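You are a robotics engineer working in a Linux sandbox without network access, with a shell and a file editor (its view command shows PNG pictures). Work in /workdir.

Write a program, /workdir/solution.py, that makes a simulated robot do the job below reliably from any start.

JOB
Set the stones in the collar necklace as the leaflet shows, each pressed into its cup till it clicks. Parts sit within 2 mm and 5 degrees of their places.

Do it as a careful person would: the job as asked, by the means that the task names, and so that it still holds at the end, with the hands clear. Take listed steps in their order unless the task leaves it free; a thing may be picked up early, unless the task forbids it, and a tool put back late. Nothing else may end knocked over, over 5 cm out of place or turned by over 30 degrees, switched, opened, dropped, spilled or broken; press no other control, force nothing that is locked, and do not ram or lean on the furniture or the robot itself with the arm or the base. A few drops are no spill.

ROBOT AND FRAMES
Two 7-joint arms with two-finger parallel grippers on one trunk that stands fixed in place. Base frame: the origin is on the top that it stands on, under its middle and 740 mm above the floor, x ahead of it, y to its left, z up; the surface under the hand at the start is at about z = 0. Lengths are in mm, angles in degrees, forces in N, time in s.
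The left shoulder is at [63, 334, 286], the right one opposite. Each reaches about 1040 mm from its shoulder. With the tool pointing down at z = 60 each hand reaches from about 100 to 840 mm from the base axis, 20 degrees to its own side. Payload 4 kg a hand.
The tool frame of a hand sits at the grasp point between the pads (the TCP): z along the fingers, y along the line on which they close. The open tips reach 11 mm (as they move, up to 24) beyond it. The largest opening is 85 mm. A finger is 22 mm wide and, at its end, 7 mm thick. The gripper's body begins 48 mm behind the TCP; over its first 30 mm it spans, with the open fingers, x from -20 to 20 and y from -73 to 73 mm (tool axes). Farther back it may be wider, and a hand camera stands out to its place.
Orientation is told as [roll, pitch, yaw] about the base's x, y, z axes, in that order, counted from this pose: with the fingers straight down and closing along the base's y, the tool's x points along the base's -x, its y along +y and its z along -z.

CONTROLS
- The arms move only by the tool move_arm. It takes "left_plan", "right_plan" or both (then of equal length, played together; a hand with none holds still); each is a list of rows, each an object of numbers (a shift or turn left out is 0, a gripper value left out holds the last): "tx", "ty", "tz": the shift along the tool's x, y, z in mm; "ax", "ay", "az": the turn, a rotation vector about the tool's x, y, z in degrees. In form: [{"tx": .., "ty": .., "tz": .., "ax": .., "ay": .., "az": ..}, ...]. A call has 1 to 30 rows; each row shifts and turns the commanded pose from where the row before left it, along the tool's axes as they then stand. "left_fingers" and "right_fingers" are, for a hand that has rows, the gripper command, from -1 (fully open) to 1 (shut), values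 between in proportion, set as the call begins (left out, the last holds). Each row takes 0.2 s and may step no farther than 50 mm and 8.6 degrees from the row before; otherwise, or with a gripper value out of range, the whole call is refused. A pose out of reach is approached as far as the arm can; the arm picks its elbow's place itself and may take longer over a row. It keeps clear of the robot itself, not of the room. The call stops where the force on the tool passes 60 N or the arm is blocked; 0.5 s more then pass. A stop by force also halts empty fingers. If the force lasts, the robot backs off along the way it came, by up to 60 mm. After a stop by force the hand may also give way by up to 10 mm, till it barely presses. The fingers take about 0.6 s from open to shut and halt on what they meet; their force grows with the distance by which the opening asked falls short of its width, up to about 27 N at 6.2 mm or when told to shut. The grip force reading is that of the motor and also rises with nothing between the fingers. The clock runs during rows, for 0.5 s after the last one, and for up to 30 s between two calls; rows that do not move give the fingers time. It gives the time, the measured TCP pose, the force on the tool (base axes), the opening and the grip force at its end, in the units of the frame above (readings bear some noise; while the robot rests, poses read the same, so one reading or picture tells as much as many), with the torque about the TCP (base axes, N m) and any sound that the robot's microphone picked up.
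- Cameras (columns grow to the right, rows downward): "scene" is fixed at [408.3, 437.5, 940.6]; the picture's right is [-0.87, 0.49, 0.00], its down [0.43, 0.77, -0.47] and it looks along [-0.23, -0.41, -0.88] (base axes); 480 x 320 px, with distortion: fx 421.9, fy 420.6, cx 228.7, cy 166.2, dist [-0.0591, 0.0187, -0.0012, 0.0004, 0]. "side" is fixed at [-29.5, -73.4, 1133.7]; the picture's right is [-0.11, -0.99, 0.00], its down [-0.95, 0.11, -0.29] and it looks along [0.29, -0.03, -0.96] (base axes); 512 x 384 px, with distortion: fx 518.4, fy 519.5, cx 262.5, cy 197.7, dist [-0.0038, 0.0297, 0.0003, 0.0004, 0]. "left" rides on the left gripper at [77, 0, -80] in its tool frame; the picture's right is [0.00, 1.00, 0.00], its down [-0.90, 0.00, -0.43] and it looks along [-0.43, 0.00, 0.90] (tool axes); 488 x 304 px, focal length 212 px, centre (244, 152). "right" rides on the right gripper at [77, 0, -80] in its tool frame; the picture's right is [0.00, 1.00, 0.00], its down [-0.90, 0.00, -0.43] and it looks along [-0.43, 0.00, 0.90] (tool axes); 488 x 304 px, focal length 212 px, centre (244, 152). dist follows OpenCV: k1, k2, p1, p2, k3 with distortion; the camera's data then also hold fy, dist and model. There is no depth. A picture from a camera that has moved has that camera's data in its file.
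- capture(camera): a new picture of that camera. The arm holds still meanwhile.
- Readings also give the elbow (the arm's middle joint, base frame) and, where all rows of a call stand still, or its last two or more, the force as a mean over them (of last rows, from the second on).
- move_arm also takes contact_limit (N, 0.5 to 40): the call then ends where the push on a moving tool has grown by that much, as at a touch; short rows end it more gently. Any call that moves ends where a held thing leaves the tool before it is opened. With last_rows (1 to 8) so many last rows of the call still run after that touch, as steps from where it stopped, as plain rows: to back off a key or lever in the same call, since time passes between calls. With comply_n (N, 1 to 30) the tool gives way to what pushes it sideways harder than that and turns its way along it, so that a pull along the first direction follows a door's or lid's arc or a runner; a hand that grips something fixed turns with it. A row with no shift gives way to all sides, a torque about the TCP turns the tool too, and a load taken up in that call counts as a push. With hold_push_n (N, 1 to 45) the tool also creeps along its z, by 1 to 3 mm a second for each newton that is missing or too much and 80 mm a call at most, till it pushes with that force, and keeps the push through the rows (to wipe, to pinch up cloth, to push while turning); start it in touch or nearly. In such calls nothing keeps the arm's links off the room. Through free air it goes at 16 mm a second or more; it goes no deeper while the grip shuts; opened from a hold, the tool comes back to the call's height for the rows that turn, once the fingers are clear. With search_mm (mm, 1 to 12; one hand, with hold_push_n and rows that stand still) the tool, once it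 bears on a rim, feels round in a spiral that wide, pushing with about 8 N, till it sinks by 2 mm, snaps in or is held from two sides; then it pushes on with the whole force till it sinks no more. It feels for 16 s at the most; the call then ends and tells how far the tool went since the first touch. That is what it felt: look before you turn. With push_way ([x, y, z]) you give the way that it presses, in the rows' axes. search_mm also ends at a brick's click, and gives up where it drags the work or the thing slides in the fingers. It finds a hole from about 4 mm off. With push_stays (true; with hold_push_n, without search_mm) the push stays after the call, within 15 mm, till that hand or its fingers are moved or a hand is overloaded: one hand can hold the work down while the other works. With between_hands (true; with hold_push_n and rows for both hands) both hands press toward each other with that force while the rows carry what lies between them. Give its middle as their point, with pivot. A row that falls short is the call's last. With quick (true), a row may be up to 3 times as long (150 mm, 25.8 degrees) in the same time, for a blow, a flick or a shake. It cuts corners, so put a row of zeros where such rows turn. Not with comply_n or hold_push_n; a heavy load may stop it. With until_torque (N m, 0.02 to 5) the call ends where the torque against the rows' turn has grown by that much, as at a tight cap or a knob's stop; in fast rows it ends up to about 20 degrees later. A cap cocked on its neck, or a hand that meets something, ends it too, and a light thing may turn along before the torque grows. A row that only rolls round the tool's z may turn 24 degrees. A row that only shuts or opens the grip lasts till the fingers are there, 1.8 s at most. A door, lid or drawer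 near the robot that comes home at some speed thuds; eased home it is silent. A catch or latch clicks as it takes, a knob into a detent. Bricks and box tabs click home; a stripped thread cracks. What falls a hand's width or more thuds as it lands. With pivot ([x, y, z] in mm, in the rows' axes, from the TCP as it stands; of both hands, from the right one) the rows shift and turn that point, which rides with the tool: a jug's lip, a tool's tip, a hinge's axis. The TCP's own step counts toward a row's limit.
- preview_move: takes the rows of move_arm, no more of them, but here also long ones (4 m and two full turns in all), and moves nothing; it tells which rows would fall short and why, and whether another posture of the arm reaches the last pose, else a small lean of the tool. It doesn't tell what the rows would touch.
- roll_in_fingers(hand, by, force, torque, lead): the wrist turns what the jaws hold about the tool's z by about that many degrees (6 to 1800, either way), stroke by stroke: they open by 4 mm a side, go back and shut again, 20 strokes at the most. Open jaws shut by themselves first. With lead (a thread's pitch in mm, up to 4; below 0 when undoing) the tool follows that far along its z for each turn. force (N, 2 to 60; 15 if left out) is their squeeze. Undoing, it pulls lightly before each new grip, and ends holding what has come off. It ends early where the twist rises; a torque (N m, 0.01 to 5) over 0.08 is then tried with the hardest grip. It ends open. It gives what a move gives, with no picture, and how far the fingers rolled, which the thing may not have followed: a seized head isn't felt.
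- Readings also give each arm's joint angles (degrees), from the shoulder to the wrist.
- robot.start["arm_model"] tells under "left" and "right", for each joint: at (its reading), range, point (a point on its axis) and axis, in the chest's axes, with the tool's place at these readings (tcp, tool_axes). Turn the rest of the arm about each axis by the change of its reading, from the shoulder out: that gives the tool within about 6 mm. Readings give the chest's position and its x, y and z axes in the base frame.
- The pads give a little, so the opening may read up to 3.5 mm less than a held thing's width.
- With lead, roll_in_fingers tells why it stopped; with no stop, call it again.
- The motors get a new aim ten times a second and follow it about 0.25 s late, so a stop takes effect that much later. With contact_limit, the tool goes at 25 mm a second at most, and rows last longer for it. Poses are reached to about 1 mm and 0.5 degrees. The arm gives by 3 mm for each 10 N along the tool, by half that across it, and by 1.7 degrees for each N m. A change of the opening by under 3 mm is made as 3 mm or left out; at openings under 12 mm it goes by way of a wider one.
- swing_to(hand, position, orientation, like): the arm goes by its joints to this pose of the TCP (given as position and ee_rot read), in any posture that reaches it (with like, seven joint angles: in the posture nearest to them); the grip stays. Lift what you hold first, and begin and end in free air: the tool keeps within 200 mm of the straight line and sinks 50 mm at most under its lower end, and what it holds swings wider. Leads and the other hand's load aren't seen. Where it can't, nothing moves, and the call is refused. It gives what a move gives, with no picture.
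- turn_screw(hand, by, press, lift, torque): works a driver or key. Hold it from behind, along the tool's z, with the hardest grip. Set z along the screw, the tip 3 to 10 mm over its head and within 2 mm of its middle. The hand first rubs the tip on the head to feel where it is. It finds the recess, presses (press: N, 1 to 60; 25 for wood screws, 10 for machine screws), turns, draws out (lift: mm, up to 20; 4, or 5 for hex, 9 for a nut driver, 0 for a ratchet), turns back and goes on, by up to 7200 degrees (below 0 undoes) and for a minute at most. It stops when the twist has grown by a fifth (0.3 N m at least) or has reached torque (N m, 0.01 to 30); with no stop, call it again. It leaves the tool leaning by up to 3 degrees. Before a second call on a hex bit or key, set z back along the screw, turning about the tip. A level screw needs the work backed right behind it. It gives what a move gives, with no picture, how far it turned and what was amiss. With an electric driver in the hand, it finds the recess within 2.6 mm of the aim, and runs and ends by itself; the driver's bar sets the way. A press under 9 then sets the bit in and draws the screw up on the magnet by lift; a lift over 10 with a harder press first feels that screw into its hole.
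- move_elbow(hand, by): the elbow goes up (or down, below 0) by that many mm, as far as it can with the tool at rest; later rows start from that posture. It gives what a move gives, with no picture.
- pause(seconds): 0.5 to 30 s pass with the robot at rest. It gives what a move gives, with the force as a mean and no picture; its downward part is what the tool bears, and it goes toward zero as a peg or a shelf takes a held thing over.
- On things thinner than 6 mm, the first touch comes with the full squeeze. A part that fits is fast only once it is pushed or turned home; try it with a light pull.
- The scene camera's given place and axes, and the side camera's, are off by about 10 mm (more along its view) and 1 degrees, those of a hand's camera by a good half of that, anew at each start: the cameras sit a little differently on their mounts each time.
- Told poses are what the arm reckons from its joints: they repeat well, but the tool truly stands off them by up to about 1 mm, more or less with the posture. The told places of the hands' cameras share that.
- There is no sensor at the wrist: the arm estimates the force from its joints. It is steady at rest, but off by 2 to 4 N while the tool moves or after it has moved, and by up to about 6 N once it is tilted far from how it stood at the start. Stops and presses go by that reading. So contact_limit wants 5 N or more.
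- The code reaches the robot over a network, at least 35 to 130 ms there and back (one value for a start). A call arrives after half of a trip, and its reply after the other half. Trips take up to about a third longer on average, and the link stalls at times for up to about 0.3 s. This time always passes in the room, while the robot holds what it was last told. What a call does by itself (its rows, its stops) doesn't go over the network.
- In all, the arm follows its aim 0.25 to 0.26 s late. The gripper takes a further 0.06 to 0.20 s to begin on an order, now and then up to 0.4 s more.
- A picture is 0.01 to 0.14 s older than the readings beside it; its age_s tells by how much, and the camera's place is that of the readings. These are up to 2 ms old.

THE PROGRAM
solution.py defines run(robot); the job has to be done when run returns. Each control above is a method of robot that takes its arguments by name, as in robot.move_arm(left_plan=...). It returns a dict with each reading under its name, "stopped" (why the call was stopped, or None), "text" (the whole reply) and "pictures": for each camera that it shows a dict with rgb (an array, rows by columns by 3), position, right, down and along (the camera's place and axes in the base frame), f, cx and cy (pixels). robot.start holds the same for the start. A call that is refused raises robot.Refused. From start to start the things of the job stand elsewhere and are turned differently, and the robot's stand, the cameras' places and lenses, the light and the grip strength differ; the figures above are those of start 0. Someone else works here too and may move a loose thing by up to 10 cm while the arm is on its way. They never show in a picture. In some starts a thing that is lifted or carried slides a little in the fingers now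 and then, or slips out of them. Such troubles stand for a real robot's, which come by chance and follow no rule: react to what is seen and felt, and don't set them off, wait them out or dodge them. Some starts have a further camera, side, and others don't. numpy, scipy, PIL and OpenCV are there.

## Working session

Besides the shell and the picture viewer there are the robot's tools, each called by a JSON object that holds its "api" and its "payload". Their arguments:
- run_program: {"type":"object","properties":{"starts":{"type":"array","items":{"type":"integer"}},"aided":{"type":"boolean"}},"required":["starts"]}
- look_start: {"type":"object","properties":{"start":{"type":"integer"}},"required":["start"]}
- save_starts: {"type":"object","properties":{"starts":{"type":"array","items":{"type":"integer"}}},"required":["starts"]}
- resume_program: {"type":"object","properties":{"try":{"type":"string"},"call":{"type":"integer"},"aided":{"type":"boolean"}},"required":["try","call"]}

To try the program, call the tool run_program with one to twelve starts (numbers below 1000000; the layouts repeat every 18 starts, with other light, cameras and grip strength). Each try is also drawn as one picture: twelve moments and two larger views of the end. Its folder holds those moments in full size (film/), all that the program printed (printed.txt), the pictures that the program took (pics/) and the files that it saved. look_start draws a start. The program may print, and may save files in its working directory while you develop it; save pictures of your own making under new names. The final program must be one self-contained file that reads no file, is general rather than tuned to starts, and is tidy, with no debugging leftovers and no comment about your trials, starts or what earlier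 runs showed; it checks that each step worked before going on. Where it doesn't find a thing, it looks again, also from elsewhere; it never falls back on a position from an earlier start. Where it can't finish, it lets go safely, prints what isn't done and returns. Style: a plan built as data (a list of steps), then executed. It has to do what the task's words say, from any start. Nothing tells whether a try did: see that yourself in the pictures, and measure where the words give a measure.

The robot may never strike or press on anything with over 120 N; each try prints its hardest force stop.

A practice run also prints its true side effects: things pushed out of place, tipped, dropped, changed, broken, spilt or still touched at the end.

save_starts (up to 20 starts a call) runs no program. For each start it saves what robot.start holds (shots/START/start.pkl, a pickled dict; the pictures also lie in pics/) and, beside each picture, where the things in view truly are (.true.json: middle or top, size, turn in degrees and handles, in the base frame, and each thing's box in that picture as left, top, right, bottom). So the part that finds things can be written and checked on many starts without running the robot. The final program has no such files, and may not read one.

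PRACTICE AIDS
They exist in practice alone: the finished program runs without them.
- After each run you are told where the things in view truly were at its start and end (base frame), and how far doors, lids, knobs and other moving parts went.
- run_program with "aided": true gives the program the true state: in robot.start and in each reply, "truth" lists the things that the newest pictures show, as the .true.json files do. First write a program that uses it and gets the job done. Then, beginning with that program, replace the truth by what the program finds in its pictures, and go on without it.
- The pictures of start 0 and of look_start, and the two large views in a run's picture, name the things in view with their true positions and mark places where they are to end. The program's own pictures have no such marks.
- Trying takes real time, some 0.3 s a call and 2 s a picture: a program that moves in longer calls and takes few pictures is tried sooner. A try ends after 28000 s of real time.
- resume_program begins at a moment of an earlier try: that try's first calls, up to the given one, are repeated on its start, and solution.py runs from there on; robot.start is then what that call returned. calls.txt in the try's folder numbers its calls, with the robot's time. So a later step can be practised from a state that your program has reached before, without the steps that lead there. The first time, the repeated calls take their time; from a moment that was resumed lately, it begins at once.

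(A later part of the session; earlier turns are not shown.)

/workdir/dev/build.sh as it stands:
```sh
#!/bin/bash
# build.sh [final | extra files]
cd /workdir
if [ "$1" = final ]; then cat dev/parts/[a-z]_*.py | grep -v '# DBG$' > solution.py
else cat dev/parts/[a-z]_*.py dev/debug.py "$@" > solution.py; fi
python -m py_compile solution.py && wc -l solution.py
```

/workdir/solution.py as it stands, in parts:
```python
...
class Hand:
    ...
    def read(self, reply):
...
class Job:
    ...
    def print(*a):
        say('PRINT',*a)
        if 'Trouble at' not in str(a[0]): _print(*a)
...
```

```bash
cd /workdir; cat dev/parts/f_job.py; cat dev/debug.py
```

```text
# ------------------------------------------------------------------------------------------------
# Doing the job
# ------------------------------------------------------------------------------------------------

CLOSE_LOOK, WIDE_LOOK, FAR_LOOK, LOOK_OPENING = 140.0, 225.0, 300.0, 50.0
FAIR_FIT = 0.6          # the largest misfit at which it is known how a stone lies
ATTEMPTS = 12
# Where to try for the cup's opening, along and across the fingers' width.
HOPS = [(0, 0, 0), (1.6, 0, 0), (-1.6, 0, 0), (0.8, 1.4, 0), (-0.8, -1.4, 0), (0.8, -1.4, 0), (-0.8, 1.4, 0),
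        (3.2, 0, 0), (-3.2, 0, 0)]


class Job:
    def __init__(self, robot):
        self.hands = [Hand(robot, side) for side in ("left", "right")]
        self.hand = self.hands[0]
        self.cups = [Cup(step, kind, np.array([u, v, RIM_Z])) for step, kind, u, v in LEAFLET]
        self.board = None
        self.stones = []        # the loose stones that have been seen
        self.carried = None     # the stone in the fingers, with its transfer
        self.begun = False      # whether a stone has been handled
        self.troubled = False

    def room(self, wanted=None):
        return Room(self.board, self.stones, wanted)

    def empty_cups(self):
        return [cup for cup in self.cups if not cup.filled]

    def all_found(self):
        return len(self.stones) >= len(self.empty_cups())

    def lacks(self, kind):
        """Whether fewer stones of this kind are known to lie round the pad than are still to be set."""
        known = [stone for stone in self.stones if stone.kind == kind and not stone.on_pad]
        return len(known) < sum(cup.kind == kind for cup in self.empty_cups())

    # Getting ready

    def find_necklace(self):
        hand = self.hand
        for x, y in ((330, -80), (330, 80), (290, -220), (400, -80)):
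            hand.move(*hand.route(tool_pose((x, y, 260), 180)), opening=FULL_OPENING)
            score, necklace, _ = match_necklace(hand.look(), self.cups, np.array([x - 70.0, y]), 160,
                                                range(0, 360, 5))
            if score > 0.55:
                return necklace
        raise Trouble("the necklace wasn't found")

    def calibrate(self, hand):
        """Find the camera's mount from the cups, seen from all round, and the height by a touch."""
        self.use(hand)
        hand.mount, sighted = np.zeros(6), []
        necklace = self.board.frame if self.board else self.find_necklace()
        twists = sorted((60, 130, 200, 280), reverse=bool(hand.polar(hand.goal)[3] > 180))
        for twist, aside in zip(twists + [165, 95, 240], itertools.cycle((55, -55))):
            middle = necklace(NECKLACE_MIDDLE)
            yaw = bearing(middle - hand.shoulder) + twist
            way = hand.route(tool_pose(middle + about_z(yaw) @ [20, aside, 125], yaw))
            if not hand.can_follow(way):
                continue
            hand.move(*way, opening=FULL_OPENING)
            view = hand.look()
            yaws = bearing(necklace.R[:, 0]) + np.arange(-4, 5)
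            scales = (1.0,) if sighted else np.arange(0.88, 1.13, 0.02)
            _, seen, scale = match_necklace(view, self.cups, middle, 30, yaws, scales)
            sightings = sight_cups(view, seen, self.cups, scale, 3.0)
            if len(sightings) >= 2:
                sighted.append((view, sightings))
                hand.mount, necklace, _ = adjust(sighted, necklace)
            if len(sighted) >= 4:
                break
        else:
            raise Trouble("the cups can't be made out")
        views = [view for view, _ in sighted]
        self.feel_height(necklace([20, 0, PAD_Z]))
        for view in views:
            view.refresh()
        sighted = [(view, sight_cups(view, necklace, self.cups) or old) for view, old in sighted]
        hand.mount, necklace, misses = adjust(sighted, necklace)
        say('calibrated', hand.side, hand.mount, hand.bias, necklace.p, bearing(necklace.R[:, 0]), misses)  # DBG
        if misses > 1.5:
            raise Trouble("the camera can't be calibrated")
        self.board = self.board or Board(necklace, self.cups)
        hand.bias += necklace(NECKLACE_MIDDLE) - self.board.frame(NECKLACE_MIDDLE)
        for view in views:
            view.refresh()
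        hand.white = self.board.mat_colour(views)
        for view in views:
            self.note(view)

    def feel_height(self, point):
        hand, z = self.hand, point[2] + tip_reach(0)
        above = tool_pose(with_z(point[:2], TRAVEL_Z), bearing(point - hand.shoulder) + 180)
        hand.move(*hand.route(above), above.at_height(z + 6), opening=0)
        for _ in range(3):
            if hand.move(above.at_height(z - 4), step=2, contact=5) and abs(hand.pose.p[2] - z) < 2.5:
                hand.bias[2] += hand.pose.p[2] - z
                break
        hand.move(above)

    def use(self, hand):
        if hand is not self.hand:
            say('switch to', hand.side)  # DBG
            self.retire()
            self.hand.park()
            self.hand = hand
        hand.unpark()

    def retire(self):
        """Bring the working hand upright and high over the open middle of the table."""
        hand = self.hand
        twist = np.clip(hand.polar(hand.goal)[3], 80, 280)
        point = np.array([330.0, 30.0 * hand.outward, 220.0])
        pose = tool_pose(point, bearing(point - hand.shoulder) + twist)
        if not self.travel(pose):
            hand.move(hand.goal.at_height(max(hand.goal.p[2], 150)))
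            hand.swing(pose)

    def travel(self, end, opening=None, then=(), wanted=None):
        """Go to a pose by a clear way, if there is one and the arm can go on along another."""
        hand = self.hand
        way = self.room(wanted).way(hand, hand.goal, end, opening or hand.opening)
        say('   no way', hand.polar(hand.goal), hand.polar(end)) if way is None else 0  # DBG
        if way is None or not hand.can_follow([*way, *then]):
            return False
        hand.move(*way, opening=opening)
        return True

    # Finding stones

    def view_of(self, point, distance, unlike=None):
        """Take a picture of a place; None if there is nowhere to look from."""
        opening = FULL_OPENING if distance > CLOSE_LOOK else LOOK_OPENING
        for hand in sorted(self.hands, key=lambda hand: hand.parked):
            poses = viewpoints(hand, point, distance, self.room(), unlike)
            if poses:
                self.use(hand)
            for pose in poses[:9:2]:
                if self.travel(pose, opening):
                    return hand.look()
        return None

    def look_at(self, point, distance, unlike=None):
        view = self.view_of(point, distance, unlike)
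        if view is not None:
            self.note(view)
        return view

    def note(self, view):
        """Bring the necklace's pose and the list of loose stones up to date with a picture."""
        self.board.follow(view)
        self.board.mask(view)
        seen = spot_stones(view, self.board, pearls_on_necklace=self.begun and self.lacks("pearl"))
        for stone in list(self.stones):
            match = min(seen, key=lambda other: np.linalg.norm(other.middle - stone.middle), default=None)
            if match is not None and np.linalg.norm((match.middle - stone.middle)[:2]) < 14:
                seen.remove(match)
                if stone.pose is None:
                    stone.kind, stone.middle = match.kind or stone.kind, match.middle
            elif view.covers(stone.middle, 16) and np.linalg.norm(view.camera.p - stone.middle) < 200:
                if stone.on_pad or not Sighting(view, stone.middle, stone.kind or "pearl").outlines:
                    self.stones.remove(stone)
        self.stones += seen
        [say('  stray', stone.kind, stone.middle, truth_near(stone.middle)) for stone in seen if stone.on_pad]  # DBG

    def search(self, near, enough, unseen=None):
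        """Look over the table, outward from a place, till enough has been found; what is left unseen."""
        if unseen is None:
            grid = level_grid(range(0, 480, 40), range(-490, 360, 40), MAT_Z).reshape(-1, 3)
            unseen = [point for point in grid if self.board.in_reach(point)]
        while unseen and not enough():
            target = min(unseen, key=lambda point: np.linalg.norm(point - near))
            patch = [point for point in unseen if np.linalg.norm(point - target) < 100]
            view = self.look_at(np.mean(patch, axis=0), WIDE_LOOK)
            unseen = [point for point in unseen if point is not target and not (view and view.covers(point))]
            say('  searched', np.mean(patch, axis=0), len(unseen), len(self.stones))  # DBG
        return unseen

    def measure(self, stone, view):
        """Fit the stone to this picture and those before; tell whether that is enough to take it."""
        kinds = {cup.kind for cup in self.empty_cups()}
        if stone.kind in kinds - {"pearl"}:     # glare on gold can pass for a pearl
            kinds = {stone.kind}
        for views in (stone.views[-2:] + [view], stone.views[-1:] + [view], [view])[max(0, 2 - len(stone.views)):]:
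            result = measure_stone(views, stone.middle, kinds, self.board)
            say('  fit', stone.kind, len(views), result and (result[0], result[1](MIDDLE), result[1].tilt, bearing(result[1].R[:, 0]), result[2]), truth_near(stone.middle))  # DBG
            if result is not None and (result[2] < FAIR_FIT or (stone.on_pad and len(views) > 1)):
                kind, stone.pose, stone.misfit = result
                stone.middle, stone.views = stone.pose(MIDDLE), views
                plain = stone.pose.tilt < 1 and stone.misfit < 0.3 and not stone.on_pad
                if plain or len(views) > 1:
                    stone.kind = kind
                return plain or len(views) > 1
        stone.pose, stone.views = None, [view]
        return False

    def examine(self, stone):
        """Look at a stone from close by till it is known how it lies; forget it if that fails."""
        stone.views = []
        for _ in range(4):
            view = self.look_at(stone.middle, CLOSE_LOOK, unlike=stone.views[-1] if stone.views else None)
            if view is None or stone not in self.stones:
                break
            if self.measure(stone, view):
                return True
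        self.stones = [other for other in self.stones if other is not stone]
        return False

    def find(self, kind):
        """A loose stone of this kind, or one that lies on the pad or in the way, measured from close by."""
        def candidates():
            strays = [stone for stone in self.stones if (stone.on_pad or stone.in_the_way) and stone.failures < 4]
            others = {cup.kind for cup in self.empty_cups()} - {kind}
            return strays or [stone for stone in self.stones if stone.kind not in others]

        unseen = None
        for _ in range(2 * len(self.cups)):
            unseen = self.search(self.hand.goal.p, candidates, unseen)
            if not candidates():
                break
            stone = min(candidates(), key=lambda stone: (stone.kind != kind, stone.failures,
                                                         np.linalg.norm(stone.middle - self.hand.goal.p)))
            if self.examine(stone) and stone in candidates():
                return stone
        raise Trouble(f"no loose {kind} stone was found")

    # Moving stones

    def transfers(self, stone, cup):
        """What can be done with a stone: set it, else turn it gem up, else move it to a better place."""
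        aims = ["shift", "rescue"]
        if stone.pose.tilt > 12:
            aims.insert(0, "turn")
        elif stone.pose.tilt < 1 and stone.kind == cup.kind:
            aims.insert(0, "set")
        if stone.misfit >= FAIR_FIT or stone.failures > 2:
            aims.reverse()
        for aim in aims:
            transfers = plan_transfers(stone, aim, cup if aim == "set" else None, self.hands, self.room(stone))
            say('  plan', aim, [(t.hand.side[0], round(t.cost, 1), round(t.hand.polar(t.pick)[5]), round(t.hand.polar(t.pick)[3])) for t in transfers[:6]], len(transfers))  # DBG
            yield from sorted(transfers, key=lambda transfer: transfer.hand is not transfers[0].hand)

    def approach(self, stone, cup):
        """Choose a transfer and hover over the stone, looking till the hand stands right for it."""
        for _ in range(5):
            for transfer in self.transfers(stone, cup):
                pick, put = transfer.pick, transfer.put
                onward = self.room(stone).way(transfer.hand, pick, put.shifted(HOVER * UP), transfer.width)
                if onward is None:
                    continue
                if transfer.hand is self.hand and hovers(self.hand, pick):
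                    if self.hand.can_follow([pick, *onward, put]):
                        return transfer
                    continue
                self.use(transfer.hand)
                if self.travel(pick.shifted(HOVER * UP), LOOK_OPENING, [pick, *onward, put], wanted=stone):
                    break
            else:
                for other in self.stones:
                    other.in_the_way = 0 < np.linalg.norm(other.middle - stone.middle) < 40
                raise Trouble(f"there is no way to take the {stone.kind} stone")
            view = self.hand.look()
            self.note(view)
            if stone not in self.stones or not self.measure(stone, view):
                raise Trouble("the stone doesn't lie as it did")
        raise Trouble("the stone can't be measured well")

    def take(self, stone, transfer, slack=PICK_SLACK):
        hand, pick = self.hand, transfer.pick
        self.begun = True
        hand.move(pick.shifted(16 * UP), step=10, opening=transfer.width + slack)
        lead = hand.make_up(pick.p + 16 * UP)
        for _ in range(2):
            if not hand.move(pick.shifted(lead), step=3, contact=7) or hand.pose.p[2] < pick.p[2] + 1.0:
                break
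        else:
            raise Trouble("a finger came down on something")
        hand.grip(0)
        say('  took', hand.pose.p - pick.p, 'gap', hand.opening, transfer.width, 'held', transfer.held.p, 'pitch', hand.polar(pick)[5], hand.polar(transfer.put)[5], hand.joints)  # DBG
        self.stones.remove(stone)
        self.carried = stone, transfer
        transfer.held = transfer.held.shifted(hand.pose.local(pick.p) * [1, 0, 1])
        if hand.opening < 6 or (transfer.cup and not -2.0 < hand.opening - transfer.width < 1.6):
            raise Trouble("the fingers didn't close on the stone's band")

    def carry(self, pose):
        if not self.travel(pose):
            raise Trouble("there is no way to carry the stone")
        if self.hand.opening < 6:
            raise Trouble("the stone has left the fingers")

    def let_go(self):
        """Open a little and lift the fingers off the stone; the stone, where it was left."""
        (stone, transfer), hand = self.carried, self.hand
        middle = hand.pose(transfer.held(MIDDLE))
        hand.grip(max(hand.opening, transfer.width) + PUT_SLACK)
        self.carried = None
        self.stones.append(Stone(stone.kind, middle, failures=-1))
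        hand.move(hand.goal.shifted(18 * UP), step=6)
        return self.stones[-1]

    def put_down(self, put):
        self.carry(put.shifted(10 * UP))
        self.hand.move(put.shifted(-0.7 * UP), step=2, pushing=True)
        say('  put', self.hand.pose.p - put.p, self.hand.force, self.hand.joints)  # DBG
        self.let_go()

    def aim_at_cup(self, transfer):
        """Look at the cup from over it; the tool's pose that seats the held stone there."""
        cup, put = transfer.cup, transfer.put
        ahead = unit(put.R[:, 0] * [1, 1, 0])
        for back in (20, 38, 55):
            self.carry(put.shifted(HOVER * UP - (back + max(0, 25 * put.R[2, 0])) * ahead))
            view = self.hand.look()
            middle = self.board.follow(view).get(cup)
            say('  hover cup', None if middle is None else (middle - self.board.frame(cup.place)), 'true', truth_in_hand(view), transfer.held([0, 0, 6]))  # DBG
            VIEWS[-1].update(held=(transfer.held.p, transfer.held.R), kind=cup.kind)  # DBG
            if middle is not None:
                stone = put @ transfer.held
                spin = wrap(bearing(self.board.necklace.R[:, 0]) - bearing(stone.R[:, 0]), SYMMETRY[cup.kind])
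                return Pose(with_z(middle[:2], SEATED_Z), about_z(spin) @ stone.R) @ transfer.held.inverse()
        self.board.lost = True
        raise Trouble("the cup can't be made out")

    def seat(self, transfer):
        """Lower the stone into its cup; where it bears on the rim, try again a little aside."""
        hand, heights = self.hand, {}
        put = self.aim_at_cup(transfer)
        put = EXPERIMENT(self, put)  # DBG
        hand.move(put.shifted(18 * UP), put.shifted(6 * UP), step=20)
        lead = hand.make_up(put.p + 6 * UP) * [1, 1, 0]
        say('  above', about_z(yaw_and_lean(put.R)[0]).T @ (hand.pose.p - put.p))  # DBG
        for hop in HOPS + [None]:
            if hop is None:     # back to the middle of the lowest places
                hop = tuple(np.mean([key for key in heights if heights[key] < min(heights.values()) + 0.5], axis=0))
            heights[hop] = hand.probe(put.shifted(lead + about_z(yaw_and_lean(put.R)[0]) @ hop))
            say('  seat', hop, about_z(yaw_and_lean(put.R)[0]).T @ (hand.pose.p - put.p), hand.force)  # DBG
            if hand.snapped or heights[hop] < max(0.7, max(heights.values()) - 1.2):
                hand.move(hand.goal.at_height(hand.pose.p[2]), pushing=True)
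                return
            if heights[hop] > 7:
                break
        raise Trouble("the stone doesn't sink into its cup")

    def press(self, stone):
        """Press the stone with the shut fingertips, if it sits low in its cup, till it snaps in."""
        hand, top = self.hand, pressing_pose(stone.middle, self.hand.goal)
        hand.move(top.shifted(10 * UP), opening=0)
        unloaded = hand.force
        height = hand.probe(top)
        say('  top', top.local(hand.pose.p) * [1, 1, -1], hand.force, hand.opening)  # DBG
        if -2.5 < height < 1.0:
            hand.press(top, unloaded)
        hand.move(top.shifted(12 * UP), pushing=True)

    def free_hand(self):
        """Lift the hand and lay down what it may still hold."""
        hand = self.hand
        hand.move(hand.goal.at_height(max(hand.goal.p[2], TRAVEL_Z)), step=20)
        if self.carried is not None and hand.opening >= 6:
            stone, transfer = self.carried
            pitch = hand.polar(transfer.pick)[5]
            put = completed(replace(transfer, pick=hand.goal, cup=None), stone.kind, pitch, self.room()).put
            if put is None:
                raise Trouble("there is no place to lay the stone down")
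            self.put_down(put)
        self.carried = None

    def recover(self):
        """After a trouble, free the hand and look where it was for a stone that has gone astray."""
        carried, place = self.carried, with_z(self.hand.pose.p[:2], PAD_Z)
        self.free_hand()
        self.troubled = False
        if carried is not None and self.board.lost:
            view = self.view_of(self.board.necklace(NECKLACE_MIDDLE), FAR_LOOK)
            if view is not None:
                self.board.relocate(view)
        if carried is not None:
            view = self.look_at(place, WIDE_LOOK)
            if not self.all_found():
                self.look_at(place, WIDE_LOOK, unlike=view)
            self.search(place, self.all_found)

    # The steps of the plan

    def advance(self, cup):
        """Bring a stone into the cup, or one move nearer to it."""
        stone = self.find(cup.kind)
        stone.failures += 1
        transfer = self.approach(stone, cup)
        self.take(stone, transfer)
        if transfer.cup is None:
            self.put_down(transfer.put)
            return
        self.hand.snapped = False
        try:
            self.seat(transfer)
            seated = self.hand.goal
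            stone = self.let_go()
            self.press(stone)
        finally:
            if self.hand.snapped:
                cup.filled, place = True, self.board.necklace(cup.place)
                self.stones = [other for other in self.stones if np.linalg.norm((other.middle - place)[:2]) > 8]
        if not cup.filled:
            self.take(stone, replace(transfer, pick=seated.shifted(0.5 * UP), cup=None), PUT_SLACK)
            raise Trouble("the stone didn't snap in and was taken out")

    def fill(self, cup):
        for _ in range(5):
            if not cup.filled:
                self.advance(cup)
        if not cup.filled:
            raise Trouble("the stone doesn't come to lie ready for setting")

    def check(self, step):
        """Look over the necklace, and fill anew any cup up to this step whose bare floor shows."""
        cups = [cup for cup in self.cups if cup.step <= step]
        unseen = [cup for cup in cups if cup.step == step]
        for _ in range(2):
            view = self.view_of(self.board.necklace([cup.place for cup in unseen]).mean(axis=0), WIDE_LOOK)
            if view is None:
                break
            self.board.follow(view)
            seen = [cup for cup in cups if view.covers(self.board.necklace(cup.place))]
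            for cup in seen:
                cup.filled = cup.filled and not is_bare(view, self.board.necklace, cup)
            unseen = [cup for cup in unseen if cup not in seen]
            say('  check', step, len(seen), len(unseen), [cup.filled for cup in seen])  # DBG
            if not unseen:
                break
        for cup in cups:
            self.fill(cup)

    def plan(self):
        """The steps of the job, as (name, action, arguments)."""
        steps = [("park the right arm", self.hands[1].park, ())]
        steps += [(f"calibrate the {hand.side} camera", self.calibrate, (hand,)) for hand in self.hands]
        steps += [("find the stones", self.search, (OPEN_MIDDLE, self.all_found))]
        for step, cups in itertools.groupby(self.cups, key=lambda cup: cup.step):
            steps += [(f"step {step}, set {cup.kind}", self.fill, (cup,)) for cup in cups]
            steps += [(f"step {step}, check", self.check, (step,))]
        return steps

    def carry_out(self, name, action, arguments):
        """Try a step till it has worked, clearing up after each trouble; tell whether it did."""
        say('CUP' if action == self.fill else 'STEP', name.split()[-1])  # DBG
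        for _ in range(ATTEMPTS):
            try:
                if self.troubled:
                    self.recover()
                action(*arguments)
                return True
            except (Trouble, np.linalg.LinAlgError) as trouble:
                print(f"Trouble at \"{name}\": {trouble}.")
                self.troubled = True
        return False

    def finish(self):
        """Leave nothing in the fingers, and the hand clear of the work."""
        self.free_hand()
        if self.board is not None:
            self.retire()


def run(robot):
    robot = Logged(robot)  # DBG
    job = Job(robot)
    JOB[0] = job  # DBG
    steps = job.plan()
    while steps and job.carry_out(*steps[0]):
        steps.pop(0)
    job.troubled = False
    job.carry_out("clear the hand", job.finish, ())
    print("Not done: " + "; ".join(name for name, _, _ in steps) + "." if steps else "All stones are set.")


import pickle, time
JOB=[None]; LOG=[]; LAST=[None]; TRUTH=[[]]; NCALL=[0]; VIEWS=[]; T0=time.time()
def fmt(x):
    if isinstance(x,np.ndarray): return '['+' '.join(f'{v:.1f}' if abs(v)>=10 else f'{v:.2f}' for v in x.ravel())+']'
    if isinstance(x,(float,np.floating)): return f'{x:.2f}'
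    if isinstance(x,(tuple,list)): return '('+' '.join(fmt(v) for v in x)+')'
    return str(x)
DBGF=[None]; TIMES={}
def say(*a):
    if DBGF[0] is None: DBGF[0]=open('dbg.txt','w') if 'data' not in __import__('sys').modules else __import__('sys').stdout
    _print(f'#{NCALL[0]}',*[fmt(x) for x in a],flush=True,file=DBGF[0])
import builtins; _print=builtins.print
if 'data' not in __import__('sys').modules:
    def print(*a):
        say('PRINT',*a)
        if 'Trouble at' not in str(a[0]): _print(*a)
def truth_near(p):
    T=[t for t in TRUTH[0] if 'stone' in t['name']]
    if not T: return ''
    t=min(T,key=lambda t:np.linalg.norm(t['centre']-p)); return f"T:{t['name'][:4]} {t['centre']} y{t['yaw']} t{t['tilt']}"
def truth_in_hand(view):
    T=[t for t in TRUTH[0] if 'stone' in t['name']]
    if not T: return ''
    t=min(T,key=lambda t:np.linalg.norm(t['centre']-view.tool([0,0,20]))); return view.tool.local(t['centre']),t['tilt']
class Logged:
    def __init__(s,r): s.r=r; s.start=r.start; s.Refused=r.Refused
    def __getattr__(s,n):
        def f(**k):
            t=time.time(); rep=getattr(s.r,n)(**k); NCALL[0]+=1; LAST[0]=rep; TIMES.setdefault(n+'_search'*('search_mm' in k),[]).append(time.time()-t)
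            if rep.get('truth') is not None and n=='capture': TRUTH[0]=rep['truth']
            if rep.get('stopped') and 'as much as' not in rep['stopped']: say('   STOP',rep['stopped'][:90],rep['left_wrist_force'],rep['right_wrist_force'],rep['left_joint angles'],rep['right_joint angles'])
            if rep.get('heard') and 'snap' not in str(rep['heard']): say('   HEARD',rep['heard'])
            return rep
        return f
_look=Hand.look
def look(h):
    rep=h.robot.capture(camera=h.side); v=View(h,rep['pictures'][h.side])
    pic=dict(rep['pictures'][h.side]); pic['rgb']=cv2.imencode('.png',pic['rgb'])[1]
    VIEWS.append(dict(tag=NCALL[0],side=h.side,pic=pic,told=(h.told.p,h.told.R),opening=h.opening,truth=rep.get('truth'),joints=h.joints))
    if JOB[0] and JOB[0].board: b=JOB[0].board; VIEWS[-1].update(necklace=(b.necklace.p,b.necklace.R),filled=[c.filled for c in b.cups])
    return v
Hand.look=look
def dump(job):
    say('real time',time.time()-T0,'cpu',time.process_time(),[(k,len(v),round(sum(v))) for k,v in TIMES.items()])
    pickle.dump(dict(log=VIEWS,err=LOG,hands={h.side:(h.mount,h.bias,job.board.frame.p,job.board.frame.R,h.white) for h in job.hands if job.board is not None}),open('log.pkl','wb'))
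def EXPERIMENT(job,put): return put

_run=run
def run(robot):
    try: _run(robot)
    finally: dump(JOB[0])
```

```bash
cd /workdir; dev/build.sh final; awk 'length>116{print FILENAME": "FNR": "length}' solution.py; python - <<'E'
import ast,re,collections
src=open('/workdir/solution.py').read()
t=ast.parse(src)
defs=[]
for n in ast.walk(t):
    if isinstance(n,(ast.FunctionDef,ast.ClassDef)): defs.append(n.name)
    if isinstance(n,ast.Assign):
        for tg in n.targets:
            for m in ast.walk(tg):
                if isinstance(m,ast.Name): defs.append(m.id)
                if isinstance(m,ast.Attribute): defs.append(m.attr)
for d in sorted(set(defs)):
    if len(re.findall(r'\b'+d+r'\b',src))<2: print('unused',d)
for w in ('say','LOG','EXPERIMENT','debug','truth','JOB','VIEWS'):
    print(w,len(re.findall(r'\b'+w+r'\b',src)))
E
dev/build.sh
```

```text
1733 solution.py
solution.py: 1131: 117
unused __call__
unused __matmul__
unused run
say 0
LOG 0
EXPERIMENT 0
debug 0
truth 0
JOB 0
VIEWS 0
1810 solution.py
```

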